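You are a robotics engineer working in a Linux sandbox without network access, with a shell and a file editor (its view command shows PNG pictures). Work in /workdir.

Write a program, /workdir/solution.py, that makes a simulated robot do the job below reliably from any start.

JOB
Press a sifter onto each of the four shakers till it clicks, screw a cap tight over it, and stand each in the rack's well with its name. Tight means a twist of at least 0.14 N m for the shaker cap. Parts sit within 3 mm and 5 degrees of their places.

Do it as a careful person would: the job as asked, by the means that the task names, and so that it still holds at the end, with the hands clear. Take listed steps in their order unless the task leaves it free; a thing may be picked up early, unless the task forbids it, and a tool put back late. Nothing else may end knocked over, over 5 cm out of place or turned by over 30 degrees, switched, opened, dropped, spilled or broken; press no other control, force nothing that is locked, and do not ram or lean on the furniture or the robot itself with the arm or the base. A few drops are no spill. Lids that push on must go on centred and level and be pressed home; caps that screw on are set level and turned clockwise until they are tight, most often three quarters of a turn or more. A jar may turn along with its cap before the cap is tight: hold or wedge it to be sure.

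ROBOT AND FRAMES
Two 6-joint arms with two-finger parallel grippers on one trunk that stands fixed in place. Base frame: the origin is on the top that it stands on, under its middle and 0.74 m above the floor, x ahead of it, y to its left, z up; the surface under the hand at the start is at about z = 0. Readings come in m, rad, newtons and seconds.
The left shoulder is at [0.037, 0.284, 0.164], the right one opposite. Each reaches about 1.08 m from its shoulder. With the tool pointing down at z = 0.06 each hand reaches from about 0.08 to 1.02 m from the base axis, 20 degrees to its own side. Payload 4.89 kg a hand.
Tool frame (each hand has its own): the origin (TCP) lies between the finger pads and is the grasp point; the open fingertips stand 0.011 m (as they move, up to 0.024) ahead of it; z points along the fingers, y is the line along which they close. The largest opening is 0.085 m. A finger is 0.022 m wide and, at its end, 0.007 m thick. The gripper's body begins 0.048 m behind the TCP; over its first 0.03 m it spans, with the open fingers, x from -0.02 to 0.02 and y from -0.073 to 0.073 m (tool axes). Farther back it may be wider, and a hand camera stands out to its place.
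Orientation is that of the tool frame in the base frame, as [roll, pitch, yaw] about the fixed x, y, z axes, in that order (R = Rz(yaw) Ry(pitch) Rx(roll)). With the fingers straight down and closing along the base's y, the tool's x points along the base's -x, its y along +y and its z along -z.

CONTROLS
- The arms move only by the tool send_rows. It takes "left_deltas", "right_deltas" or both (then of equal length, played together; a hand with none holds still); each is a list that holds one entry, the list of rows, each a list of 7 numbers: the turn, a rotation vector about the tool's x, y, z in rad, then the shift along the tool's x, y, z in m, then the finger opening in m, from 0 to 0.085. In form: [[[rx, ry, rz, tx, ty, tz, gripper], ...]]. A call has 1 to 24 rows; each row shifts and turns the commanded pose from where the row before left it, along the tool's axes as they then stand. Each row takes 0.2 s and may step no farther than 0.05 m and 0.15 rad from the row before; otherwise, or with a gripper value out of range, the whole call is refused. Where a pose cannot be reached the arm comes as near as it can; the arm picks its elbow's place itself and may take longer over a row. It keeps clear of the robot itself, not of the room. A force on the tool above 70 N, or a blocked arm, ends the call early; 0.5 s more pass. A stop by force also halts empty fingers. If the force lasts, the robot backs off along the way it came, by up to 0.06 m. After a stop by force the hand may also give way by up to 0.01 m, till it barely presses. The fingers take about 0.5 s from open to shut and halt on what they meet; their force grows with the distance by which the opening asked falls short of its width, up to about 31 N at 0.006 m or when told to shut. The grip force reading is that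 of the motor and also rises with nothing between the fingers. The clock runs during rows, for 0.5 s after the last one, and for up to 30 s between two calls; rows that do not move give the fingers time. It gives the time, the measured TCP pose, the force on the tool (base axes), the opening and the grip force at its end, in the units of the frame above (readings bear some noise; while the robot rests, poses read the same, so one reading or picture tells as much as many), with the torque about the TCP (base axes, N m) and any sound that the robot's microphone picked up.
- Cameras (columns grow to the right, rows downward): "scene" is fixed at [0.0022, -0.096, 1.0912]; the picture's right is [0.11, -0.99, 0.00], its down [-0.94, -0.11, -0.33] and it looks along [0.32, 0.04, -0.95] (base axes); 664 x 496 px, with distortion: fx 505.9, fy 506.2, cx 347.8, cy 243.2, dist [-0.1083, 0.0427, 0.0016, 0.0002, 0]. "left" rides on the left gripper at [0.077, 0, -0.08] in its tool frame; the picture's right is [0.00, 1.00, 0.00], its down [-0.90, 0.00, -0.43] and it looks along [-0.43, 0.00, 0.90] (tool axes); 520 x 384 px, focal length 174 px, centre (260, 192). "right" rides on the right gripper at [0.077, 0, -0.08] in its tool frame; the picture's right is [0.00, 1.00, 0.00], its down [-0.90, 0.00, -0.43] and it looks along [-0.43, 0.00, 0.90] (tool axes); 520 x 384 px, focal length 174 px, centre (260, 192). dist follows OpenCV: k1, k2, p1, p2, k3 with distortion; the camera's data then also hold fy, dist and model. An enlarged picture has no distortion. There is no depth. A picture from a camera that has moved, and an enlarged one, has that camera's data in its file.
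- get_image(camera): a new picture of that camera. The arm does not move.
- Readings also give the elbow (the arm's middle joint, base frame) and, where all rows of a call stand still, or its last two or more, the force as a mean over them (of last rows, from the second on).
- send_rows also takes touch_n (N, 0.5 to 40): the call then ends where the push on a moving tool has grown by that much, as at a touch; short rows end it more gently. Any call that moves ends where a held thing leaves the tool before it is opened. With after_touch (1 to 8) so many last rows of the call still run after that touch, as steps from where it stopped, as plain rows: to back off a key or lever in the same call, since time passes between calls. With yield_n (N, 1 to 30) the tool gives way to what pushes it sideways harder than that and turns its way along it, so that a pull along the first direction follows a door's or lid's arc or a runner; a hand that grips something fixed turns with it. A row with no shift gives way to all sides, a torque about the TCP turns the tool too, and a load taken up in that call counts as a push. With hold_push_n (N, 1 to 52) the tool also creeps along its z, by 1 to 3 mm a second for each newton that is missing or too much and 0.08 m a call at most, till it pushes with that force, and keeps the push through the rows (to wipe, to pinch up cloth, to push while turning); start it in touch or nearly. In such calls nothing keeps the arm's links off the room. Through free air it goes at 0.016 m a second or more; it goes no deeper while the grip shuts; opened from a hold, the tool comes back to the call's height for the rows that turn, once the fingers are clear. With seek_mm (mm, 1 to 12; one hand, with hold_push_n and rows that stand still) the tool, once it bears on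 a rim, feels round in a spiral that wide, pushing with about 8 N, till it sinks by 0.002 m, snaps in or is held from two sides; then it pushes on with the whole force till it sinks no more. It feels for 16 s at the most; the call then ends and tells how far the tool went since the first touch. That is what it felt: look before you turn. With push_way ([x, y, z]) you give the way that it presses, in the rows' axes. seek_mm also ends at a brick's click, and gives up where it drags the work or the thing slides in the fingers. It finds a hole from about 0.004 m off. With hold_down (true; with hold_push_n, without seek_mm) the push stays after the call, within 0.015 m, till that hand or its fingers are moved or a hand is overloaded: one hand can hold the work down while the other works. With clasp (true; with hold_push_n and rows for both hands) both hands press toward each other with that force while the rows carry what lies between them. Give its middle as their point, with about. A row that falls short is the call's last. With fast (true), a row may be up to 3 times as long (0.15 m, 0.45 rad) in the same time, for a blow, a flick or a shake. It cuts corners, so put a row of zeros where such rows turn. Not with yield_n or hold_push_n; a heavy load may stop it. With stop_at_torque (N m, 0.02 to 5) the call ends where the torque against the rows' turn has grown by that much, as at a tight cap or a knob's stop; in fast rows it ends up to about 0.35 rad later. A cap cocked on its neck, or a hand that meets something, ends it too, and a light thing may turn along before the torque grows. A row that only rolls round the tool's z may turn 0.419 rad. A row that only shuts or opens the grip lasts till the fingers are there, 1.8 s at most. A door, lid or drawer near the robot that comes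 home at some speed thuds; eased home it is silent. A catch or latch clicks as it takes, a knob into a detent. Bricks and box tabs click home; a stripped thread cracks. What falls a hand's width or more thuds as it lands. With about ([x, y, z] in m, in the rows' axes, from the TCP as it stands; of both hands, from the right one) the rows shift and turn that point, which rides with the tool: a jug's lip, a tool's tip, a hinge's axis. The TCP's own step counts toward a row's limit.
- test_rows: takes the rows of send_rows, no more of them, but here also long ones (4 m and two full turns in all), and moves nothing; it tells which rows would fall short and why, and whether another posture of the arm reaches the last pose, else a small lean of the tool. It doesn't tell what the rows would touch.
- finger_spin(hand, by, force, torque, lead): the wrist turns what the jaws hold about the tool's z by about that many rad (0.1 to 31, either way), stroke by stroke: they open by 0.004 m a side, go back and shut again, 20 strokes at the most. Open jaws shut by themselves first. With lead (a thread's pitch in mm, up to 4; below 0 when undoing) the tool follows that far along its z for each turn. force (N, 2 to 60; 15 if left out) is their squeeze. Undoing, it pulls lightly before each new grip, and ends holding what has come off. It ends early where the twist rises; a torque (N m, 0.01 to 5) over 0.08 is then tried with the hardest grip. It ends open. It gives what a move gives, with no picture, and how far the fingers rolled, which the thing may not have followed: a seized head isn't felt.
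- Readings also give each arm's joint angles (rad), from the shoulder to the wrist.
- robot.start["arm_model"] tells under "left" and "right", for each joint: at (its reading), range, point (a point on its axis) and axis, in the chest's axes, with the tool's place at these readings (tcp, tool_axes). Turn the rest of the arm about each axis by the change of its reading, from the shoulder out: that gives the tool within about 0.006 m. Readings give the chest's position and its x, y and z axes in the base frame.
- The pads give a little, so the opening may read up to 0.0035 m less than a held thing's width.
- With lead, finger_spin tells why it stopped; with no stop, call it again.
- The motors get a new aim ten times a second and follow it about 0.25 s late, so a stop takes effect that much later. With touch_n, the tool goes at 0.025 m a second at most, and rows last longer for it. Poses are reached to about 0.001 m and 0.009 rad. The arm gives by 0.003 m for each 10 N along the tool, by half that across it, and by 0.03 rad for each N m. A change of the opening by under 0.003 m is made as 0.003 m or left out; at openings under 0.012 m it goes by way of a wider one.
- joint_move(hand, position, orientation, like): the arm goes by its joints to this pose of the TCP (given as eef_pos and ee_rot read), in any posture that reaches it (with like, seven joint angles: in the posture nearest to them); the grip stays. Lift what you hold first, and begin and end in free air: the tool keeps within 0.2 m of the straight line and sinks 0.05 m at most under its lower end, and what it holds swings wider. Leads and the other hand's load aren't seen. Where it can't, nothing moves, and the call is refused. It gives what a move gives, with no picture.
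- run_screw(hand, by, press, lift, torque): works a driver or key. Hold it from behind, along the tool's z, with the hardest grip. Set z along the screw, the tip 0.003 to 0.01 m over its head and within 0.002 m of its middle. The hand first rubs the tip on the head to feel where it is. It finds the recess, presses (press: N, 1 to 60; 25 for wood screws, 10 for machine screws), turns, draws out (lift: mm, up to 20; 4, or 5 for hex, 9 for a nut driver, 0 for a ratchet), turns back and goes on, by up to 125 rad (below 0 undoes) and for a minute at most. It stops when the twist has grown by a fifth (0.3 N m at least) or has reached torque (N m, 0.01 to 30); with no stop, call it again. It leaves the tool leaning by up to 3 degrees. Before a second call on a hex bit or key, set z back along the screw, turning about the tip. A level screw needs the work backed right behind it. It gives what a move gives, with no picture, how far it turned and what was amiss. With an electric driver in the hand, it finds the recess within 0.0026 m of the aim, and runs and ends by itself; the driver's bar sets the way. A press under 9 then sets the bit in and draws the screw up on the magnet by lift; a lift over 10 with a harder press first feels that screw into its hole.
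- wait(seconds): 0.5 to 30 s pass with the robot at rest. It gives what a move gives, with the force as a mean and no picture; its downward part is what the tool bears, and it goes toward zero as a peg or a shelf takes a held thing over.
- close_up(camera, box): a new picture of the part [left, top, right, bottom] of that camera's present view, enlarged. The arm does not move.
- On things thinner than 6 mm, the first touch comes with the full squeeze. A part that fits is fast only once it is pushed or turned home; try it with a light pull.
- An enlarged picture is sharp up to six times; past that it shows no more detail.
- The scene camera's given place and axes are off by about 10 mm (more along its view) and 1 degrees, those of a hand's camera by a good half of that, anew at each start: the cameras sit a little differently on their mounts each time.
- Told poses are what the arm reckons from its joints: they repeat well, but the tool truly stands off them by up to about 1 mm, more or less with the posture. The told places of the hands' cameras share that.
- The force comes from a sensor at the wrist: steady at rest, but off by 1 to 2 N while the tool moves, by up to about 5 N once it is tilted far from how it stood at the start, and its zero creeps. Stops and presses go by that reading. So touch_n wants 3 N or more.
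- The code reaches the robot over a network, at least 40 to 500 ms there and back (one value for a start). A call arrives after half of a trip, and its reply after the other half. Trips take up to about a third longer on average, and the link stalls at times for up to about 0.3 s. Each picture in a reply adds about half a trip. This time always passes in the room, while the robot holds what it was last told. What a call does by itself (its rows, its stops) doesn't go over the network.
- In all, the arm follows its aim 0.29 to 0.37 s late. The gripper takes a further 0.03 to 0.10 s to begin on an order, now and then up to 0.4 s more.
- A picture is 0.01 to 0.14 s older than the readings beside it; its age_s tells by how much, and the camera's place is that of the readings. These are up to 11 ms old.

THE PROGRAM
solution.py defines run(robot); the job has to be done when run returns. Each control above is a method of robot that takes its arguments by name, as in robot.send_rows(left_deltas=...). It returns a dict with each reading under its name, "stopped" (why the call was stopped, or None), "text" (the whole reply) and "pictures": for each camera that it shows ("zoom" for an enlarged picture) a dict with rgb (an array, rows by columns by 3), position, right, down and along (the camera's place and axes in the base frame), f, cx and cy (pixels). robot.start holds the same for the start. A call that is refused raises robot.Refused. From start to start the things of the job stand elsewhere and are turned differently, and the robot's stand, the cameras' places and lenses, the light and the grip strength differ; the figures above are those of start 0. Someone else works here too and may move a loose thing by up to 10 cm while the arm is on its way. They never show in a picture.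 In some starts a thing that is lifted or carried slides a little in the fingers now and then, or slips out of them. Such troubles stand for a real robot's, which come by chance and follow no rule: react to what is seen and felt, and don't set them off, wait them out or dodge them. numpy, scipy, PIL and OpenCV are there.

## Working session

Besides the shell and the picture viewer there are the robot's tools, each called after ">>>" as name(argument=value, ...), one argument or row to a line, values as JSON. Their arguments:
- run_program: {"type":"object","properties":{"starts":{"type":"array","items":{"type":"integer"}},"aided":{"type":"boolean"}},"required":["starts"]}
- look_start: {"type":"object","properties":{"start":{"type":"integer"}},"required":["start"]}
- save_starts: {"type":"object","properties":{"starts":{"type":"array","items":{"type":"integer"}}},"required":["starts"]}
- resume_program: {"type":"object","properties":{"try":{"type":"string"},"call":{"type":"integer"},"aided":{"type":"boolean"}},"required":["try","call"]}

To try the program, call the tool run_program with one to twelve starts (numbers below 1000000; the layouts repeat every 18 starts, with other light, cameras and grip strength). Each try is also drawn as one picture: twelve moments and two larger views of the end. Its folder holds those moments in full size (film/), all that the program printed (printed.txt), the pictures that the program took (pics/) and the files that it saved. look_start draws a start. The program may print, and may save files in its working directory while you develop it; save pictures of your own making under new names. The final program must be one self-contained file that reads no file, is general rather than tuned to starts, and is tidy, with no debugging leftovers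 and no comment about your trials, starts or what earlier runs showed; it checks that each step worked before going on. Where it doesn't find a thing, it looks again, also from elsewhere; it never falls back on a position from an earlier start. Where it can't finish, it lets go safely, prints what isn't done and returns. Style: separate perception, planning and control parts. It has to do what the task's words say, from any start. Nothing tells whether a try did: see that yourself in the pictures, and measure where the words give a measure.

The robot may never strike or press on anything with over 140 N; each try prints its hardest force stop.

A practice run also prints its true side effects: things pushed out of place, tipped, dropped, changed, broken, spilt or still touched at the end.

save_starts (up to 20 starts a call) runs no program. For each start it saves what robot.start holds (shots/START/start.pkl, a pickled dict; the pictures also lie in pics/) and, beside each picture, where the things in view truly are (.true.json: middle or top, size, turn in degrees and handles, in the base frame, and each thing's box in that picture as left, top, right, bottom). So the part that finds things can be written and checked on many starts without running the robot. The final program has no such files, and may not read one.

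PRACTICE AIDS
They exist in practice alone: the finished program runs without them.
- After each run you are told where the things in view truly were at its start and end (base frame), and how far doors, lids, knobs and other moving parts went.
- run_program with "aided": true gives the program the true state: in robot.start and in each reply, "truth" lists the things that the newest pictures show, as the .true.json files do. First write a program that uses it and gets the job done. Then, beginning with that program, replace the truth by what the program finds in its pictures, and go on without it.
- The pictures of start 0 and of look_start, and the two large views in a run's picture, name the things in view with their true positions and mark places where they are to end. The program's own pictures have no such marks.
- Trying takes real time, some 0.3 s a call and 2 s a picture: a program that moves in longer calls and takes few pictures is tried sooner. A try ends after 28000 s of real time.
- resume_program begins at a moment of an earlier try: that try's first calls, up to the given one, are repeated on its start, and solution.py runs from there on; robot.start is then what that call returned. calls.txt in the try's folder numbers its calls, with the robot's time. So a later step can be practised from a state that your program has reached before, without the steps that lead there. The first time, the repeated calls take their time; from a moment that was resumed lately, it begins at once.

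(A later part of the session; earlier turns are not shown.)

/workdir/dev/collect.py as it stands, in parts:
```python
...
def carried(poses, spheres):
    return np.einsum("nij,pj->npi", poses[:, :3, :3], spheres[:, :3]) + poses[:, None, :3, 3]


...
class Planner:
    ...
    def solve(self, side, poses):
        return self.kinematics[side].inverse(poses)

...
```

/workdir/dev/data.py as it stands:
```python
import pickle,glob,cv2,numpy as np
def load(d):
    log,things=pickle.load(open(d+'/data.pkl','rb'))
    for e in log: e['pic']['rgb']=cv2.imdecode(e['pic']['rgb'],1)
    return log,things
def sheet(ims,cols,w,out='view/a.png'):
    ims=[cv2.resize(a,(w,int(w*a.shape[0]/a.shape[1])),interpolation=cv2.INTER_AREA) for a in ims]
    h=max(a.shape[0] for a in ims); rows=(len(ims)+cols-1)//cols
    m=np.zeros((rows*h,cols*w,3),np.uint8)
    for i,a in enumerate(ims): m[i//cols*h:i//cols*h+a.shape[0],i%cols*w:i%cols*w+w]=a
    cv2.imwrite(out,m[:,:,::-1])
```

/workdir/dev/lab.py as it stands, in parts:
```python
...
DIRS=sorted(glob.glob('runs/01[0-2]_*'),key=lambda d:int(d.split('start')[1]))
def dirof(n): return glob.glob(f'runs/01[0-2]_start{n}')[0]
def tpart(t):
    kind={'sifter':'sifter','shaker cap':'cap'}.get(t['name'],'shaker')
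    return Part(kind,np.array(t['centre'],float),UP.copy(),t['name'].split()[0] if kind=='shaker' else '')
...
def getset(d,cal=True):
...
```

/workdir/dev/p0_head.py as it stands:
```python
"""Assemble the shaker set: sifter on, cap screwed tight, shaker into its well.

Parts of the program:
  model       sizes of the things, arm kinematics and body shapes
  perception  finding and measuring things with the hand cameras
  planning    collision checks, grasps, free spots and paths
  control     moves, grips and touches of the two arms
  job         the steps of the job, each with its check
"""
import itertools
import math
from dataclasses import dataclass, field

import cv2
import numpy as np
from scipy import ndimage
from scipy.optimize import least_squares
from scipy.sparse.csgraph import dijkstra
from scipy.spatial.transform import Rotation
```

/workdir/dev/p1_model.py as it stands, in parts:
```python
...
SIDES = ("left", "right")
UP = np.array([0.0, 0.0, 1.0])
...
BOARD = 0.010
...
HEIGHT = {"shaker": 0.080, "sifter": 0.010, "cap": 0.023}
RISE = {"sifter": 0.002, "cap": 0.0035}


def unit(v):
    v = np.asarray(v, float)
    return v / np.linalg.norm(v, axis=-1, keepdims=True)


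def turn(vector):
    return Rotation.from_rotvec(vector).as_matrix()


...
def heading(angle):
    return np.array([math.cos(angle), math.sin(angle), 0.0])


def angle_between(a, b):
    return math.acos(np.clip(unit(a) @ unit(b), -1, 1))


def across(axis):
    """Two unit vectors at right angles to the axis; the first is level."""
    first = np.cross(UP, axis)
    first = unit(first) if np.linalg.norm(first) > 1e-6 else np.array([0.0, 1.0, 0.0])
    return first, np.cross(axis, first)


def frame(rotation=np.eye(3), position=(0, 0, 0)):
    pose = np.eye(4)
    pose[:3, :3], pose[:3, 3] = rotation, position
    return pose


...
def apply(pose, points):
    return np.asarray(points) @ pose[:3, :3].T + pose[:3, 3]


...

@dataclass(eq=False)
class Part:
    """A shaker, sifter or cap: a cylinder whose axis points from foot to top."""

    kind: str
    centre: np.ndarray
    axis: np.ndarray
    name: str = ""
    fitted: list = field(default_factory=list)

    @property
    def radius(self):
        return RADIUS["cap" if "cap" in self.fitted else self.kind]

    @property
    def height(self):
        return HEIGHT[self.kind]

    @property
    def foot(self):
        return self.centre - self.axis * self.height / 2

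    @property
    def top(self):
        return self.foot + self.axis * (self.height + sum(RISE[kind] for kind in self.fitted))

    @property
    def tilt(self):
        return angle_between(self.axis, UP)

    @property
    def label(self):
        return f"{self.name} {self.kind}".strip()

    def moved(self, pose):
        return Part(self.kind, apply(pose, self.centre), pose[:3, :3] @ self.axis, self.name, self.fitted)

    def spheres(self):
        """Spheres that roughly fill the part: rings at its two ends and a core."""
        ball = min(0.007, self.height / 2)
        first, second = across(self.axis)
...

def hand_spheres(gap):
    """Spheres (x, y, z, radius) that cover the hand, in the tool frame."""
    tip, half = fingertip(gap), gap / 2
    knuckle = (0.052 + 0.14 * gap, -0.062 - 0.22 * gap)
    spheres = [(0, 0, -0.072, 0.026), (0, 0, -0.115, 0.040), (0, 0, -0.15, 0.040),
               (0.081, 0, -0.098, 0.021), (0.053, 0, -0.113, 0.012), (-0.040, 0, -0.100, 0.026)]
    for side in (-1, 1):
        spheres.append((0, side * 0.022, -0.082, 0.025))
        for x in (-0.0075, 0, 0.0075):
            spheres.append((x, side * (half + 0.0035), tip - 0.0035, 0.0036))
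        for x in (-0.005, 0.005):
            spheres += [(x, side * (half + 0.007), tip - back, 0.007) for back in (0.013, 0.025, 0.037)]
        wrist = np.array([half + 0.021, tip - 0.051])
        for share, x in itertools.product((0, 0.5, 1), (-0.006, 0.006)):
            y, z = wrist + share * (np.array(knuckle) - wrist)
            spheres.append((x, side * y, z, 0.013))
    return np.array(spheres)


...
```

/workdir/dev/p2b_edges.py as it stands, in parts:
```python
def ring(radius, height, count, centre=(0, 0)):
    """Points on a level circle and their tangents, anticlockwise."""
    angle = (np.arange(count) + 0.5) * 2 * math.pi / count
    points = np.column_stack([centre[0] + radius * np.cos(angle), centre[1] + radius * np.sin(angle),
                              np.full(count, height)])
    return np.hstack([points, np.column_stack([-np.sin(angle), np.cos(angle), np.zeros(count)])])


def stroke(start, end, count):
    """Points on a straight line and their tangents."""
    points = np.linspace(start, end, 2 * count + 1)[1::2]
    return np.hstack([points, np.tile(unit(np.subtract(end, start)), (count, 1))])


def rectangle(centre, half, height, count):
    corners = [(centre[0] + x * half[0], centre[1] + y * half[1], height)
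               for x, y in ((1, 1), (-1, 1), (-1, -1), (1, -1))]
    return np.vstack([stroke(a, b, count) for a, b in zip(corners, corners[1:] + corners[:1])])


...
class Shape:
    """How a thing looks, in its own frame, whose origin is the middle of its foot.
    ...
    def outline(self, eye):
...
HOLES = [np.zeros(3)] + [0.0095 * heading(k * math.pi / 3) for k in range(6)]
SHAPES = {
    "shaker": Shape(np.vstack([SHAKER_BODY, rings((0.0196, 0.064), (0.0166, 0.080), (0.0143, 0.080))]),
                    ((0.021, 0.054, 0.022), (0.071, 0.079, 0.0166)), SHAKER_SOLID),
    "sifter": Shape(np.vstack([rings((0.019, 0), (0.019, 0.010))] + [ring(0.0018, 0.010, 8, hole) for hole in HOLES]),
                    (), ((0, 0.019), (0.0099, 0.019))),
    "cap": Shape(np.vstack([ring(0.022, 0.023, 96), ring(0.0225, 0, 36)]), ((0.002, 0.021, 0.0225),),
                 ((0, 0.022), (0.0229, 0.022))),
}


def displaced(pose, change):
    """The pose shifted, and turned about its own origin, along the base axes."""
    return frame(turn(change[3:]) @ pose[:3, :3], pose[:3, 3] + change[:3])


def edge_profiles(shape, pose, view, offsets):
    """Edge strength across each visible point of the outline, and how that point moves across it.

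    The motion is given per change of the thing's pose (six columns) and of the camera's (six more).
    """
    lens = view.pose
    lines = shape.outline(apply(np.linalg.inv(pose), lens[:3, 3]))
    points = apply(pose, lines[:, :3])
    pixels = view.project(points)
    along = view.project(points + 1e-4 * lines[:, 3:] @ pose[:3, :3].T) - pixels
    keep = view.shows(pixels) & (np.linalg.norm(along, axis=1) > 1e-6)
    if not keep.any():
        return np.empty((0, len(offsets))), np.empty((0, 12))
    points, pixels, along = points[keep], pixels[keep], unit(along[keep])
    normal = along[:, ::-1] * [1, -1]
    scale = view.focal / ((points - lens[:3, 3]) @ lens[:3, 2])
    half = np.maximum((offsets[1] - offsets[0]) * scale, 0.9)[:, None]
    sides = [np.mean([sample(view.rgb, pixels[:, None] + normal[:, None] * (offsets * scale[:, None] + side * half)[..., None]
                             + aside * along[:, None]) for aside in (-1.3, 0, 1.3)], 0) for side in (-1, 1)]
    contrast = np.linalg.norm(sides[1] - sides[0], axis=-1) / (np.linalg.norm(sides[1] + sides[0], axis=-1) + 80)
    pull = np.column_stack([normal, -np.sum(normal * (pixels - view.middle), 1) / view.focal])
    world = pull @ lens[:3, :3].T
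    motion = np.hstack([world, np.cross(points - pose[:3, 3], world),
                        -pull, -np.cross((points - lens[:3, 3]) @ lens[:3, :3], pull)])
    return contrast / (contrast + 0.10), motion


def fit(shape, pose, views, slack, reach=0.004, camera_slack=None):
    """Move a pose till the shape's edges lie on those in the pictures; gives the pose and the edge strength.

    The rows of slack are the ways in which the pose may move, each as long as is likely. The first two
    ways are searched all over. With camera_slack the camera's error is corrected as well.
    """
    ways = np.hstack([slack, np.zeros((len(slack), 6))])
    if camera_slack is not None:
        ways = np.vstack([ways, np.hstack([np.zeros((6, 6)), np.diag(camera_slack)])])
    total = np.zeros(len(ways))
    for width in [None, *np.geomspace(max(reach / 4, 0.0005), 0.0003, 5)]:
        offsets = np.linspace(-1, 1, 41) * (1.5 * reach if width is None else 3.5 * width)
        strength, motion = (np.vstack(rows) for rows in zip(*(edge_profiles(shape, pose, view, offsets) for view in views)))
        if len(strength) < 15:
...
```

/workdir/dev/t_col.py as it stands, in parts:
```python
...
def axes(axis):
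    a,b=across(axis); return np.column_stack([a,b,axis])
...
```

View /workdir/view/a.png

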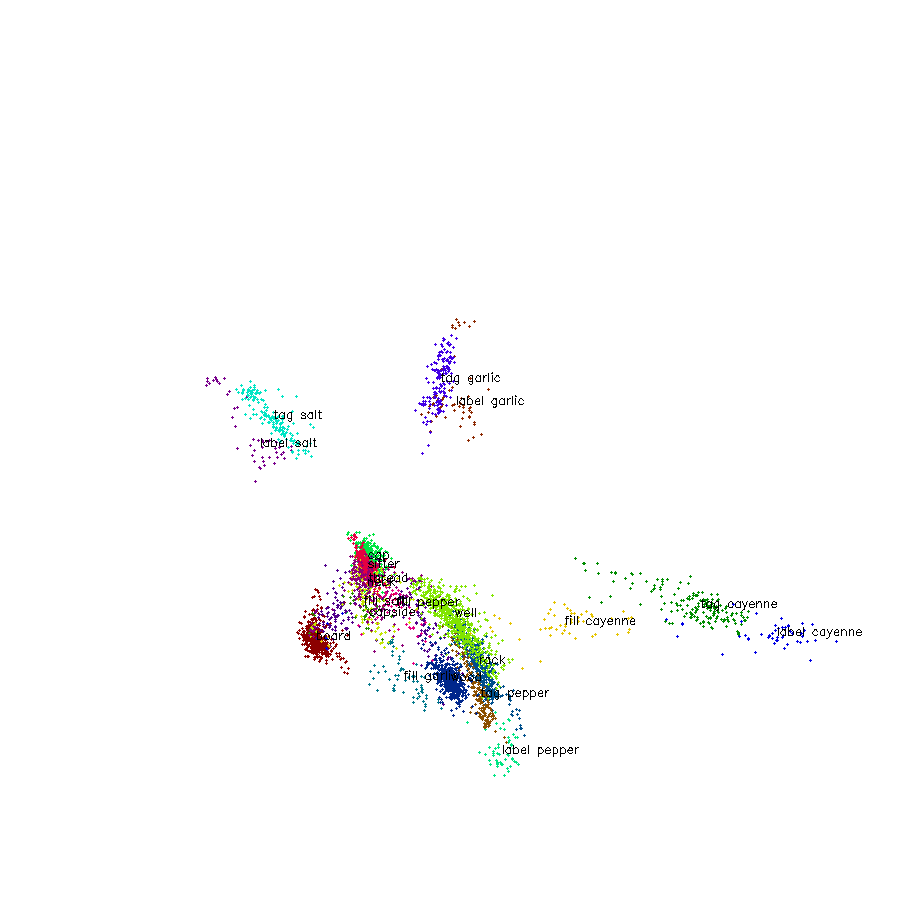

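```bash
cd /workdir; cat > dev/p2a_view.py <<'E'

# ============================================================================
# Perception
# ============================================================================

# Surfaces as log brightness, red over green and blue over green, relative to the table's wood: mean and spread.
TINTS = {
    "wood": ((0, 0, 0), (1.0, 0.06, 0.08)),
    "board": ((0.1, -0.30, 0.09), (1.0, 0.07, 0.08)),
    "well": ((-0.7, 0.02, 0.12), (0.4, 0.09, 0.12)),
    "white": ((0.45, -0.18, 0.24), (0.5, 0.07, 0.10)),
    "dark": ((-0.75, -0.18, 0.26), (0.5, 0.07, 0.10)),
    "blue": ((-0.3, -0.43, 0.58), (1.0, 0.17, 0.20)),
    "purple": ((-0.3, 0, 0.66), (1.0, 0.12, 0.24)),
    "red": ((-0.3, 0.58, 0.13), (1.0, 0.36, 0.14)),
    "brown": ((-0.4, 0.12, -0.17), (0.6, 0.07, 0.10)),
    "cream": ((0, -0.10, 0.01), (0.7, 0.07, 0.08)),
    "grey": ((-0.45, -0.12, 0.16), (0.5, 0.08, 0.09)),
}
# Label and filling of each shaker; the rack's tags have the labels' colours.
COLOURS = {"salt": ("blue", "white"), "pepper": ("brown", "grey"),
           "garlic": ("purple", "cream"), "cayenne": ("red", "red")}


@dataclass
class Camera:
    """A hand camera: how it sits off its told place, and how the table's wood looks to it."""

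    error: np.ndarray = field(default_factory=lambda: np.zeros(6))
    wood: np.ndarray = None


def nudge(change):
    return frame(turn(change[3:]), change[:3])


def sample(image, pixels):
    flat = pixels.reshape(-1, pixels.shape[-2], 2).astype(np.float32)
    values = cv2.remap(image, flat, None, cv2.INTER_LINEAR, borderMode=cv2.BORDER_REPLICATE)
    return values.reshape(pixels.shape[:-1] + image.shape[2:])


def tone_of(rgb):
    level = np.log(rgb + 6)
    return np.stack([level.mean(-1), level[..., 0] - level[..., 1], level[..., 2] - level[..., 1]], -1)


def likeness(tone, tint):
    """How well tones match a tint, from 0 to 1."""
    if tint == "holes":
        return tone[..., 3]
    if tint == "tag":
        return np.max([likeness(tone, label) for label in ("blue", "purple", "red")], 0)
    mean, spread = np.float32(TINTS[tint])
    return 1 / (1 + np.sum(np.square((tone[..., :3] - mean) / spread), -1) ** 3)


class View:
    """One picture of a hand camera. Its masks have one cell for 4 by 4 pixels."""

    def __init__(self, picture, camera, body):
        self.camera = camera
        self.told = frame(np.column_stack([picture[key] for key in ("right", "down", "along")]), picture["position"])
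        self.focal, self.middle = picture["f"], np.array([picture["cx"], picture["cy"]]) - 0.5
        self.rgb = picture["rgb"].astype(np.float32)
        self.size = np.array(self.rgb.shape[1::-1])
        self.cells = np.stack(np.meshgrid(*(np.arange(1.5, size, 4) for size in self.size)), -1)
        self.robot = self.hidden = self.covered(body)

    @property
    def pose(self):
        return self.told @ nudge(self.camera.error)

    @property
    def eye(self):
        return self.pose[:3, 3]

    @functools.cached_property
    def tone(self):
        """Tones with the colour cast and the shadows taken out; the fourth channel marks small holes in white."""
        tone = tone_of(cv2.GaussianBlur(self.rgb, (0, 0), 0.8)) - self.camera.wood
        coarse = sample(tone, self.cells)
        ground = (likeness(coarse, "wood") + likeness(coarse, "board")) * ~self.robot
        blur = 0.02 * self.focal / self.eye[2] / 4
        light = ndimage.gaussian_filter(ground * coarse[..., 0], blur) / (ndimage.gaussian_filter(ground, blur) + 0.01)
        tone[..., 0] -= cv2.resize(light, tuple(self.size))
        width = 2 * round(0.0045 * self.focal / self.eye[2]) + 1
        sharp = tone_of(self.rgb)[..., 0]
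        closed = cv2.morphologyEx(sharp, cv2.MORPH_CLOSE, cv2.getStructuringElement(cv2.MORPH_ELLIPSE, (width, width)))
        pits = np.clip((closed - sharp - 0.08) / 0.15, 0, 1) * likeness(cv2.medianBlur(tone, 5), "white")
        return np.dstack([tone, np.clip(cv2.blur(pits, (width, width)) * 10, 0, 1)]).astype(np.float32)

    def project(self, points):
        pose = self.pose
        local = (points - pose[:3, 3]) @ pose[:3, :3]
        return self.focal * local[..., :2] / np.maximum(local[..., 2:], 1e-3) + self.middle

    def rays(self, pixels):
        flat = (pixels - self.middle) / self.focal
        return unit(np.concatenate([flat, np.ones_like(flat[..., :1])], -1)) @ self.pose[:3, :3].T

    def at_height(self, pixels, height):
        rays = self.rays(pixels)
        return self.eye + rays * (height - self.eye[2]) / np.minimum(rays[..., 2:], -1e-3)

    def covered(self, spheres):
        offset = spheres[:, :3] - self.eye
        distance = np.linalg.norm(offset, axis=1)
        apart = distance > spheres[:, 3] + 0.004
        edge = np.sqrt(1 - (spheres[apart, 3] / distance[apart]) ** 2)
        return (self.rays(self.cells) @ unit(offset[apart]).T > edge).any(-1)

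    def hide(self, corners):
        """Mask out a convex thing, given by points round it."""
        pose = self.pose
        corners = corners[(corners - pose[:3, 3]) @ pose[:3, 2] > 0.02]
        if len(corners) > 2:
            hull = cv2.convexHull(np.rint((self.project(corners) - 1.5) / 4).astype(np.int32))
            self.hidden = cv2.fillConvexPoly(self.hidden.astype(np.uint8), hull, 1) > 0

    def shows(self, pixels, mask=None):
        inside = np.all((pixels > 1) & (pixels < self.size - 2), -1)
        cells = (np.clip(pixels, 0, self.size - 1) // 4).astype(int)
        return inside & ~(self.hidden if mask is None else mask)[cells[..., 1], cells[..., 0]]


def wood_tone(views):
    """The commonest warm tone on the table."""
    tones = []
    for view in views:
        ground = view.at_height(view.cells, 0)
        middle = (np.abs(ground[..., 0] - 0.25) < 0.25) & (np.abs(ground[..., 1]) < 0.5) & ~view.robot
        tones.append(tone_of(sample(view.rgb, view.cells))[middle])
    tones = np.vstack(tones)
    warmth = tones[:, 1] - tones[:, 2]
    wood = np.median(tones[warmth > np.median(warmth)], 0)
    for _ in range(3):
        wood = np.median(tones[likeness(tones - wood, "wood") > 0.3], 0)
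    return wood
E
sed -i 's/^import itertools/import functools\nimport itertools/' dev/p0_head.py
python3 - <<'E'
s=open('/workdir/dev/p2b_edges.py').read()
s=s.replace('''                 ((0, 0.022), (0.0229, 0.022))),
}''','''                 ((0, 0.022), (0.0229, 0.022))),
    "rack": Shape(np.vstack([ring(0.0238, RACK[2], 40, well) for well in WELLS]
                            + [rectangle(tag, (0.0107, 0.0272), RACK[2], 10) for tag in TAGS])),
    "board": Shape(rectangle((0, 0), (0.125, 0.15), BOARD, 30)),
}''')
s=s.replace('SHAPES = {','TAGS = WELLS - [0.0415, 0, 0]\nSHAPES = {')
a=s.index('def edge_profiles')
s=s[:a]+'''def edge_profiles(shape, pose, view, offsets):
    """Edge strength across each visible point of the outline, and how the pose moves that point across it."""
    lens = view.pose
    lines = shape.outline(apply(np.linalg.inv(pose), lens[:3, 3]))
    points = apply(pose, lines[:, :3])
    pixels = view.project(points)
    along = view.project(points + 1e-4 * lines[:, 3:] @ pose[:3, :3].T) - pixels
    keep = view.shows(pixels, view.robot) & (np.linalg.norm(along, axis=1) > 1e-6)
    if not keep.any():
        return np.empty((0, len(offsets))), np.empty((0, 6))
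    points, pixels, along = points[keep], pixels[keep], unit(along[keep])
    normal = along[:, ::-1] * [1, -1]
    scale = view.focal / ((points - lens[:3, 3]) @ lens[:3, 2])[:, None]
    half = np.maximum((offsets[1] - offsets[0]) * scale, 0.9)
    spots = [pixels[:, None] + normal[:, None] * (offsets * scale + side * half)[..., None] for side in (-1, 1)]
    one, two = (np.mean([sample(view.rgb, spot + aside * along[:, None]) for aside in (-1.3, 0, 1.3)], 0)
                for spot in spots)
    contrast = np.linalg.norm(two - one, axis=-1) / (np.linalg.norm(two + one, axis=-1) + 80)
    pull = np.column_stack([normal, -np.sum(normal * (pixels - view.middle), 1) / view.focal]) @ lens[:3, :3].T
    return contrast / (contrast + 0.10), np.hstack([pull, np.cross(points - pose[:3, 3], pull)])


def leeway(shift, rise=0.0, tilt=0.0, spin=0.0):
    """The ways in which a pose may be off, as rows of likely size."""
    return np.diag([shift, shift, rise, tilt, tilt, spin])


def fit(shape, pose, views, ways, reach=0.004):
    """Move a pose till the shape's edges lie on those in the pictures; gives it and the edges' strength.

    The first two of the ways are searched all over, as far as reach.
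    """
    total = np.zeros(len(ways))
    for width in [None, *np.geomspace(max(reach / 4, 0.0006), 0.0003, 5)]:
        offsets = np.linspace(-1, 1, 41) * (1.5 * reach if width is None else 3.5 * width)
        strength, motion = map(np.vstack, zip(*(edge_profiles(shape, pose, view, offsets) for view in views)))
        if len(strength) < 15:
            return pose, 0.0
        motion, step = motion @ ways.T, np.zeros(len(ways))
        if width is None:
            grid = np.stack(np.meshgrid(*[np.linspace(-reach, reach, 25)] * 2), -1).reshape(-1, 2)
            grid /= np.linalg.norm(ways[:2, :3], axis=1)
            cells = np.rint((grid @ motion[:, :2].T - offsets[0]) / (offsets[1] - offsets[0])).astype(int)
            step[:2] = grid[strength[np.arange(len(strength)), np.clip(cells, 0, 40)].sum(1).argmax()]
        else:
            for _ in range(8):
                belief = strength ** 3 * np.exp(-0.5 * ((offsets - (motion @ step)[:, None]) / width) ** 2)
                mass = belief.sum(1) + 1e-9
                weight = mass / (mass + 0.3) / (4 * width) ** 2
                step = np.linalg.solve(motion.T * weight @ motion + np.eye(len(ways)),
                                       motion.T * weight @ (belief @ offsets / mass) - total)
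        total += step
        pose = displaced(pose, step @ ways)
    return pose, float(strength[:, 18:23].max(1).mean())
'''
open('/workdir/dev/p2b_edges.py','w').write(s)
s=open('/workdir/dev/p1_model.py').read()
s=s.replace('''RISE = {"sifter": 0.002, "cap": 0.0035}
''','''RISE = {"sifter": 0.002, "cap": 0.0035}
RACK = np.array([0.092, 0.264, 0.028])
WELLS = np.array([(0.010, y, RACK[2]) for y in (0.096, 0.032, -0.032, -0.096)])
LEAFLET_LEAN = 0.47
''')
s=s.replace('''    def moved(self, pose):''','''    @property
    def pose(self):
        return frame(np.column_stack([*across(self.axis), self.axis]), self.foot)

    def placed(self, pose):
        """The same part with its foot and axis as in the pose."""
        return Part(self.kind, apply(pose, UP * self.height / 2), pose[:3, 2], self.name, self.fitted)

    def moved(self, pose):''')
a=s.index('@dataclass(eq=False)\nclass Box'); b=s.index('def hand_spheres')
s=s[:a]+'''@dataclass(eq=False)
class Box:
    """A block that stands on the xy plane of its pose."""

    pose: np.ndarray
    size: np.ndarray

    def overhang(self, points):
        local = (points - self.pose[:3, 3]) @ self.pose[:3, :3]
        return np.abs(local - UP * self.size[2] / 2) - self.size / 2

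    def distance(self, points):
        over = self.overhang(points)
        return np.linalg.norm(np.maximum(over, 0), axis=-1) + np.minimum(over.max(-1), 0)

    def outside(self, points):
        """How far points lie outside the block's ground plan; negative inside."""
        return self.overhang(points)[..., :2].max(-1)

    def corners(self, margin=0.0):
        signs = np.array(list(itertools.product((-1, 1), repeat=3)))
        return apply(self.pose, signs * (self.size / 2 + margin) + UP * self.size[2] / 2)


def leaflet_box(foot, width=0.42):
    """The leaning leaflet and the room behind it, from the pose of the middle of its lower edge."""
    return Box(foot @ frame(turn([0, LEAFLET_LEAN, 0])) @ frame(position=(0.06, 0, 0)), np.array([0.12, width, 0.298]))


@dataclass
class World:
    """What is known of the table. Walls may stand at its far and left edges."""

    parts: list = field(default_factory=list)
    boards: list = field(default_factory=list)
    leaflet: list = field(default_factory=lambda: [leaflet_box(frame(position=(x, 0, 0)), 0.76) for x in (0.45, 0.53)])
    rack: Box = None
    wells: tuple = ()
    near: float = -0.05
    far: float = 0.67
    left: float = 0.55
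    right: float = -0.55

    def on_table(self, points, margin=0.0):
        x, y = points[..., 0], points[..., 1]
        return (x > self.near + margin) & (x < self.far - margin) & (y > self.right + margin) & (y < self.left - margin)

    def off_boards(self, points):
        return np.min([board.outside(points) for board in self.boards] + [np.ones(points.shape[:-1])], 0)

    def ground(self, points):
        return BOARD * (self.off_boards(points) < 0)

    def well(self, name):
        return apply(self.rack.pose, WELLS[self.wells.index(name)])


'''+s[b:]
open('/workdir/dev/p1_model.py','w').write(s)
E
cat > dev/p2c_find.py <<'E'


def patch(points, normal=UP):
    points = np.asarray(points)[:, :3]
    return np.hstack([points, np.broadcast_to(normal, points.shape)])


def band(radius, *heights):
    points = np.vstack([ring(radius, height, 12) for height in heights])
    return patch(points, unit(points[:, :3] * [1, 1, 0]))


def disc(height, *radii, centre=(0, 0)):
    return patch(np.vstack([ring(radius, height, 8, centre) for radius in radii]))


def looks_of(part):
    """The patches of a part's surface, each with its tint and its weight."""
    if part.kind == "sifter":
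        return [(disc(0.010, 0.004, 0.009), "holes", 1), (disc(0.010, 0.0135, 0.017), "white", 1)]
    if part.kind == "cap":
        return [(disc(0.023, 0.007, 0.014, 0.020), "dark", 1)]
    label, filling = COLOURS[part.name]
    neck = (band(0.0225, 0.068, 0.080), "dark", 0.3) if "cap" in part.fitted else (band(0.018, 0.065, 0.076), "white", 1)
    return [(band(0.021, 0.007, 0.017), filling, 0.5), (band(0.022, 0.024, 0.030, 0.047), label, 1), neck]


RACK_LOOKS = [(patch(np.vstack([rectangle(tag, (0.008, 0.024), RACK[2], 2) for tag in TAGS])), "tag", 1),
              (np.vstack([disc(RACK[2], 0.017, centre=well) for well in WELLS]), "well", 1)]
BOARD_LOOKS = [(patch(rectangle((0, 0), (0.117, 0.142), BOARD, 8)), "board", 1),
               (patch(rectangle((0, 0), (0.137, 0.162), 0, 8)), "wood", 1)]
PANEL = turn([0, LEAFLET_LEAN, 0])
LEAFLET_LOOKS = [(patch(np.vstack([stroke((0, -0.205, 0.005), (0, 0.205, 0.005), 16)]
                                  + [stroke((0, y, 0), (0, y, 0.12), 6) for y in (-0.205, 0.205)])[:, :3] @ PANEL.T),
                  "white", 1),
                 (patch(np.vstack([stroke((-0.008, -0.205, 0), (-0.008, 0.205, 0), 16)]
                                  + [stroke((0, y, 0), (0.04, y, 0), 4) for y in (-0.235, 0.235)])), "wood", 0.5)]


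def match(looks, poses, views):
    """For each pose, how well the pictures show the patches' tints there (0 to 1)."""
    result = np.zeros(len(poses))
    for surface, tint, importance in looks:
        points = np.einsum("nij,pj->npi", poses[:, :3, :3], surface[:, :3]) + poses[:, None, :3, 3]
        normals = np.einsum("nij,pj->npi", poses[:, :3, :3], surface[:, 3:])
        hits, seen = np.zeros(len(poses)), np.full(len(poses), 0.01 * len(surface))
        for view in views:
            if view.shows(view.project(points[::23])).any():
                pixels = view.project(points)
                weight = np.maximum(np.sum(normals * unit(view.eye - points), -1) - 0.15, 0) * view.shows(pixels)
                hits += np.sum(weight * likeness(sample(view.tone, pixels), tint), 1)
                seen += weight.sum(1)
        result += importance * np.log(hits / seen + 0.02)
    return np.exp(result / sum(importance for _, _, importance in looks))


def scatter(poses, shift, steps, spins=(0,)):
    """Copies of poses, shifted over a level grid and turned about the vertical."""
    line = np.linspace(-shift, shift, steps)
    shifts = np.array(list(itertools.product(line, line, [0])))
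    spun = np.array([frame(turn(UP * spin) @ pose[:3, :3], pose[:3, 3]) for pose in poses for spin in spins])
    result = np.repeat(spun, len(shifts), 0)
    result[:, :3, 3] += np.tile(shifts, (len(spun), 1))
    return result


def best_match(looks, poses, views, step, spin=0.0):
    """The best of the poses, improved on two finer grids, and its match."""
    for _ in range(3):
        scores = match(looks, poses, views)
        best = poses[scores.argmax()]
        poses = scatter([best], step * 0.7, 5, (-spin / 2, 0, spin / 2) if spin else (0,))
        step, spin = step / 2, spin / 2
    return best, scores.max()


def blobs(views, world, tint, height, area, apart=0.025, most=12):
    """Places at a height above the table where patches of a tint show, the largest first."""
    found = []
    for view in views:
        ground = view.at_height(view.cells, height)
        mask = (likeness(sample(view.tone, view.cells), tint) > 0.5) & ~view.hidden & world.on_table(ground, -0.03)
        labels, count = ndimage.label(mask, np.ones((3, 3)))
        cell = (4 * (view.eye[2] - height) / view.focal) ** 2
        for index in np.flatnonzero(np.bincount(labels.ravel(), minlength=1)[1:] * cell > area) + 1:
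            found.append((np.sum(labels == index) * cell, np.median(ground[labels == index], 0) * [1, 1, 0]))
    places = []
    for _, place in sorted(found, key=lambda blob: -blob[0]):
        if all(np.linalg.norm(place - other) > apart for other in places):
            places.append(place)
    return places[:most]


def find_leaflet(views):
    starts = [frame(position=(x, y, 0)) for x in np.arange(0.38, 0.62, 0.008) for y in np.arange(-0.26, 0.26, 0.02)]
    pose, score = best_match(LEAFLET_LOOKS, scatter(starts, 0, 1, np.linspace(-0.12, 0.12, 7)), views, 0.015, 0.04)
    return leaflet_box(pose) if score > 0.3 else None


def find_table(views):
    """The near, far, left and right edges of the wooden top, as far as it was seen."""
    x, y = np.arange(-0.2, 0.9, 0.005), np.arange(-0.9, 0.9, 0.005)
    points = np.stack(np.meshgrid(x, y, [0], indexing="ij"), -1)[:, :, 0]
    hits, seen = np.zeros(points.shape[:2]), np.zeros(points.shape[:2])
    for view in views:
        pixels = view.project(points)
        tone, shown = sample(view.tone, pixels), view.shows(pixels)
        hits += shown * np.maximum(likeness(tone, "wood"), likeness(tone, "board"))
        seen += shown
    labels, _ = ndimage.label(ndimage.binary_opening(hits > 0.3 * seen + 0.1, iterations=2))
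    top = labels == np.bincount(labels[labels > 0]).argmax()
    rows, columns = np.flatnonzero(top.sum(1) > 8), np.flatnonzero(top.sum(0) > 12)
    return x[rows[0]], x[rows[-1]], y[columns[-1]], y[columns[0]]


def find_boards(views, world):
    boards = []
    for place in blobs(views, world, "board", BOARD, 0.004, apart=0.15, most=4):
        if all(board.outside(place) > 0 for board in boards):
            starts = scatter([frame(position=place)], 0.09, 10, np.arange(18) * math.pi / 18)
            pose, score = best_match(BOARD_LOOKS, starts, views, 0.02, math.pi / 18)
            if score > 0.45:
                pose, _ = fit(SHAPES["board"], pose, views, leeway(0.005, spin=0.03), 0.008)
                boards.append(Box(pose, np.array([0.25, 0.30, BOARD])))
    return boards


def find_rack(views, world):
    """The rack and the names of its wells, or None."""
    places = blobs(views, world, "tag", RACK[2], 0.0002, most=8)
    starts = [frame(turn(UP * yaw), place - turn(UP * yaw) @ (tag * [1, 1, 0]))
              for place in places for tag in TAGS for yaw in np.arange(48) * math.pi / 24]
    if not starts:
        return None
    pose, score = best_match(RACK_LOOKS, np.array(starts), views, 0.015, math.pi / 24)
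    if score < 0.25:
        return None
    shown = {name: [match([(patch(rectangle(tag, (0.008, 0.024), RACK[2], 4)), label, 1)], pose[None], views)[0]
                    for tag in TAGS] for name, (label, _) in COLOURS.items()}
    names = max(itertools.permutations(COLOURS), key=lambda order: sum(shown[name][k] for k, name in enumerate(order)))
    return Box(pose, RACK), names


def calibrate(camera, views, rack):
    """Correct a camera's place from views of the rack; gives the rack's pose and the misfit that remains."""
    marks = np.vstack([WELLS, TAGS])

    def misfits(change):
        camera.error = change[:6]
        points = apply(displaced(rack, np.array([change[6], change[7], 0, 0, 0, change[8]])), marks)
        return np.concatenate([((view.project(points) - pixels) / view.focal * view.eye[2])[shown].ravel()
                               for view, pixels, shown in sightings])

    for reach, ways in ((0.016, leeway(0.01, 0.008, 0.015, 0.05)), (0.003, leeway(0.002, 0.002, 0.005, 0.01))):
        sightings = []
        for view in views:
            pose, strength = fit(SHAPES["rack"], rack, [view], ways, reach)
            pixels = view.project(apply(pose, marks))
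            if strength > 0.15 and view.shows(pixels).sum() >= 4:
                sightings.append((view, pixels, view.shows(pixels)))
        if len(sightings) < 4:
            return rack, math.inf
        change = least_squares(lambda change: np.append(misfits(change) / 0.0004, change[:6] / ([0.01] * 3 + [0.02] * 3)),
                               np.append(camera.error, [0, 0, 0]), loss="soft_l1", x_scale=0.01).x
        misfit = np.percentile(np.abs(misfits(change)), 75)
        rack = displaced(rack, np.array([change[6], change[7], 0, 0, 0, change[8]]))
    return rack, misfit


def hide_part(views, part):
    corners = np.vstack([ring(part.radius + 0.003, height, 12)[:, :3]
                         for height in (0, np.linalg.norm(part.top - part.foot) + 0.001)])
    for view in views:
        view.hide(apply(part.pose, corners))


def find_shaker(views, world, shaker):
    """Where a shaker with a given name and fittings stands or lies, and how well it matches."""
    looks, results = looks_of(shaker), [(None, 0.0)]
    for place in blobs(views, world, COLOURS[shaker.name][0], 0.04, 0.00004, most=5):
        ground = UP * world.ground(place)
        standing = scatter([frame(position=place + ground)], 0.036, 13)
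        standing[:, 2, 3] = world.ground(standing[:, :3, 3])
        results.append(best_match(looks, standing, views, 0.006))
        lying = [Part("shaker", place + ground + UP * shaker.radius, heading(yaw)).pose
                 for yaw in np.arange(24) * math.pi / 12]
        results.append(best_match(looks, scatter(lying, 0.016, 5), views, 0.008, math.pi / 12))
    pose, score = max(results, key=lambda result: result[1])
    return (shaker.placed(pose) if score else None), score


def find_discs(views, world, kind):
    """The sifters or the caps in the pictures, the clearest first."""
    model, found = Part(kind, np.zeros(3), UP), []
    tint, area = ("holes", 0.00008) if kind == "sifter" else ("dark", 0.0003)
    for _ in range(2):
        results = []
        for place in blobs(views, world, tint, model.height + BOARD / 2, area, apart=0.015):
            starts = scatter([frame(position=place)], 0.025, 11)
            starts[:, 2, 3] = world.ground(starts[:, :3, 3])
            results.append(best_match(looks_of(model), starts, views, 0.005))
        for pose, score in sorted(results, key=lambda result: -result[1]):
            part = model.placed(pose)
            if score > 0.4 and all(np.linalg.norm(part.centre - other.centre) > 0.03 for other, _ in found):
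                found.append((part, score))
                hide_part(views, part)
    return found
E
cat > dev/t_find.py <<'E'
import sys; sys.path.insert(0,'/workdir/dev')
from lab import *
AX=pickle.load(open('dev/axes.pkl','rb'))
def yawof(p): return math.degrees(math.atan2(p[1,0],p[0,0]))
for d in ([dirof(n) for n in sys.argv[1:]] or DIRS):
    t0=time.time()
    log,things,cams=getset(d,False); cal=pickle.load(open('dev/cal.pkl','rb'))
    tiles=[e for e in log if e['tag'][0]=='tile']; views=[e['view'] for e in tiles]
    for s in SIDES: cams[s].wood=wood_tone([e['view'] for e in tiles if e['side']==s])
    W=World(); lf=find_leaflet(views); T={t['name']:t for t in things}
    out=f"{d[14:]:>2} leaf {((lf.pose[:2,3]-[.15,0]*np.array([1,1])*0-T['leaflet']['centre'][:2])*1000).round()} "
    for v in views: v.hide(lf.corners(0.005))
    rack,names=find_rack(views,W); out+=f"rack {((rack.pose[:2,3]-T['shaker rack']['centre'][:2])*1000).round()} {yawof(rack.pose)-90-T['shaker rack']['yaw']:.1f} {''.join(n[0] for n in names)} "
    for s in SIDES: cams[s].error=cal[d,s]
    for v in views: v.hidden=v.robot; v.hide(lf.corners(0.005))
    W.near,W.far,W.left,W.right=find_table(views); c=T['leaflet']['centre']
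    out+=f"table {W.near:.2f} {W.far-c[0]-.12:.3f} {W.left-c[1]-.64:.3f} {W.right-c[1]+.64:.3f} "
    W.boards=find_boards(views,W)
    for b in W.boards:
        t=min((t for t in things if t['name']=='green board'),key=lambda t:np.linalg.norm(b.pose[:2,3]-t['centre'][:2]))
        out+=f"b {((b.pose[:2,3]-t['centre'][:2])*1000).round()} {(yawof(b.pose)-t['yaw']+90)%180-90:.1f} "
    rack.pose=fit(SHAPES['rack'],rack.pose,views,leeway(.005,spin=.03),.01)[0]
    for v in views: v.hide(rack.corners(0.002))
    print(out,f'{time.time()-t0:.0f}s'); out='   '; t0=time.time()
    found=[]
    for n in COLOURS:
        p,sc=find_shaker(views,W,Part('shaker',np.zeros(3),UP,n)); found.append((p,sc))
        if p: hide_part(views,p)
    found+=find_discs(views,W,'cap')+find_discs(views,W,'sifter')
    for p,sc in found:
        if not p: out+='NONE '; continue
        t=min((t for t in things if t['size'][0]<.1 and tpart(t).label==p.label),key=lambda t:np.linalg.norm(p.centre-t['centre']))
        er=np.linalg.norm(p.centre-t['centre'])*1000
        bad=er>8 or (p.tilt>1)!=(t['tilt']>60) or (p.tilt>1 and angle_between(p.axis,AX[d,p.name])>.2)
        out+=f"{(p.name or p.kind)[:3]} {sc:.2f}/{er:.0f}"+(f"!!{p.centre.round(2)} " if bad else ' ')
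    print(out,len(found),f'{time.time()-t0:.0f}s')
E
time python3 dev/t_find.py 1 34 28
```

```text
 1 leaf [-39.  -2.] rack [2. 0.] -0.2 spgc table -0.06 -0.011 -0.009 0.001 b [ 0. -1.] 0.3 b [0. 0.] 0.1  4s
   sal 0.58/2 pep 0.59/2 gar 0.70/1 cay 0.86/1 cap 0.89/1 cap 0.82/1 cap 0.80/4 cap 0.78/10!![0.2  0.24 0.01] sif 1.01/0 sif 1.01/1 sif 1.00/1 sif 0.99/1 sif 0.80/270!![-0.08  0.14  0.  ] sif 0.55/376!![ 0.61 -0.72  0.  ]  14 2s
34 leaf [-30.  -4.] rack [9. 5.] -0.8 spgc table -0.06 -0.007 -0.026 0.129 b [-1. -1.] -0.3 b [-0. -1.] 0.0  4s
   sal 0.51/5 pep 0.59/1 gar 0.59/1 cay 0.67/5 cap 0.78/2 cap 0.74/1 cap 0.49/7 sif 1.01/1 sif 1.00/0 sif 0.88/1 sif 0.75/1 sif 0.74/285!![-0.09  0.12  0.  ]  12 2s
28 leaf [-36.   6.] rack [-1. -1.] 0.0 spgc table -0.06 -0.195 -0.180 0.005 b [-88. -19.] 0.2 b [-100.    7.] -0.1  4s
   sal 0.39/12!![ 0.5  -0.16  0.04] pep 0.51/11!![0.16 0.48 0.05] gar 0.81/0 cay 0.47/18!![0.44 0.48 0.04] cap 0.80/1 cap 0.68/1 cap 0.59/1 cap 0.53/1 sif 0.98/1 sif 0.98/1 sif 0.95/10!![0.41 0.34 0.  ] sif 0.95/1  12 2s
real	0m18.464s
user	0m18.860s
sys	0m0.468s
```

```bash
cd /workdir; cat > dev/t_tint.py <<'E'
import sys; sys.path.insert(0,'/workdir/dev')
from lab import *
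COL={'wood':(200,140,60),'board':(0,200,0),'white':(255,255,255),'dark':(70,70,120),'blue':(0,80,255),'purple':(200,0,255),'red':(255,0,0),'brown':(255,255,0),'holes':(0,255,255)}
def tintim(v):
    L=np.stack([likeness(v.tone,k)*(1.2 if k=='holes' else 1) for k in COL],-1); im=np.array(list(COL.values()))[L.argmax(-1)]*np.minimum(1,L.max(-1))[...,None]
    im[cv2.resize(v.hidden.astype(np.uint8),tuple(v.size),interpolation=0)>0]*=.35
    return im.astype(np.uint8)
if __name__=='__main__':
  ims=[]
  for a in sys.argv[1:]:
    n,idx=a.split(':'); log,things,cams=getset(dirof(n))
    for s in SIDES: cams[s].wood=wood_tone([e['view'] for e in log if e['tag'][0]=='tile' and e['side']==s]); print(cams[s].wood)
    for i in idx.split(','): ims+=[log[int(i)]['pic']['rgb'],tintim(log[int(i)]['view'])]
  sheet(ims,4,440)
E
python3 dev/t_tint.py 28:2,5,13,16 34:13,16
```

```text
[ 4.6796074  0.1392622 -0.2598033]
[ 4.3886757   0.21069956 -0.3291335 ]
[ 4.6959734   0.14233923 -0.26392508]
[ 4.921067    0.18953562 -0.27816272]
```

View /workdir/view/a.png

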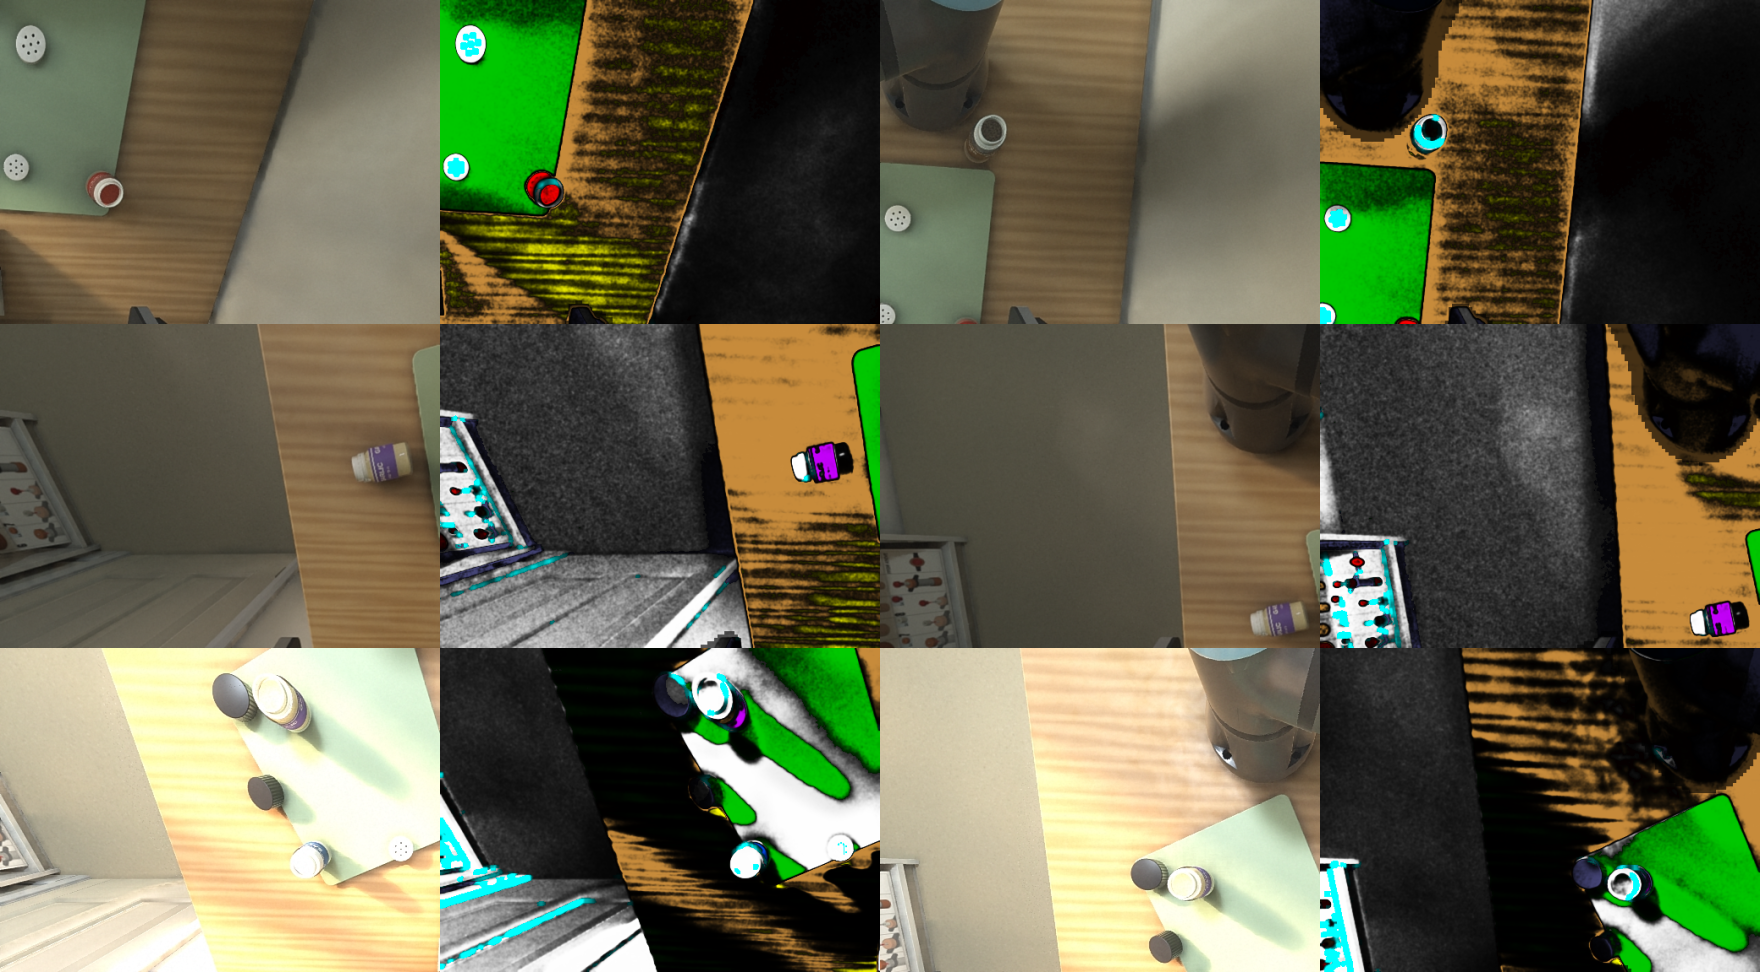

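```bash
cd /workdir; python3 - <<'E'
import sys; sys.path.insert(0,'/workdir/dev')
from lab import *
log,things,cams=getset(dirof(34))
im=log[13]['pic']['rgb']; k=520/440
for nm,(x,y) in dict(wood=(180,60),wood2=(250,250),wood3=(200,150),woodsh=(370,260),board=(300,170),board2=(370,30),board3=(390,170),boardsh=(370,120),cap=(233,48),cap2=(262,143),wall=(100,280),floor=(60,80),sift=(393,203)).items():
    print(nm,im[int(y*k)-1:int(y*k)+2,int(x*k)-1:int(x*k)+2].reshape(-1,3).mean(0).round())
print(im[230:245,465:482,1])
E
```

```text
wood [254. 255. 190.]
wood2 [254. 212. 152.]
wood3 [255. 255. 205.]
woodsh [255. 246. 160.]
board [207. 229. 195.]
board2 [230. 254. 224.]
board3 [254. 254. 247.]
boardsh [212. 236. 206.]
cap [141. 141. 143.]
cap2 [121. 111. 103.]
wall [244. 229. 206.]
floor [209. 199. 170.]
sift [254. 254. 255.]
[[255 255 255 254 253 255 255 255 155 152 255 255 255 255 255 255 255]
 [255 255 255 254 253 255 255 255 147 128 255 255 255 255 255 255 255]
 [255 255 254 255 255 254 254 255 255 255 255 255 255 255 255 254 255]
 [254 255 255 255 255 255 255 255 255 253 255 254 255 255 255 255 255]
 [254 255 130 171 255 254 255 255 255 254 255 255 255 255 151 141 255]
 [254 255 172 255 255 255 255 255 255 255 255 255 253 255 152 138 255]
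 [250 253 255 255 255 255 255 255 255 255 255 255 252 254 255 255 255]
 [255 254 255 255 253 253 253 255 255 255 255 255 253 255 255 254 254]
 [254 253 253 255 255 254 255 255 128 159 255 255 253 254 255 254 255]
 [253 255 255 255 255 255 255 255 255 255 255 255 254 255 255 255 255]
 [252 255 255 255 255 253 253 255 255 254 255 255 254 255 255 255 255]
 [254 255 134 165 255 253 254 255 254 254 255 253 253 255 156 150 255]
 [255 255 139 239 255 254 254 254 254 254 254 254 253 255 146 154 255]
 [255 255 255 255 255 253 252 253 255 255 255 255 254 255 255 255 255]
 [255 255 255 255 255 254 253 255 255 255 255 255 255 255 255 255 255]]
```

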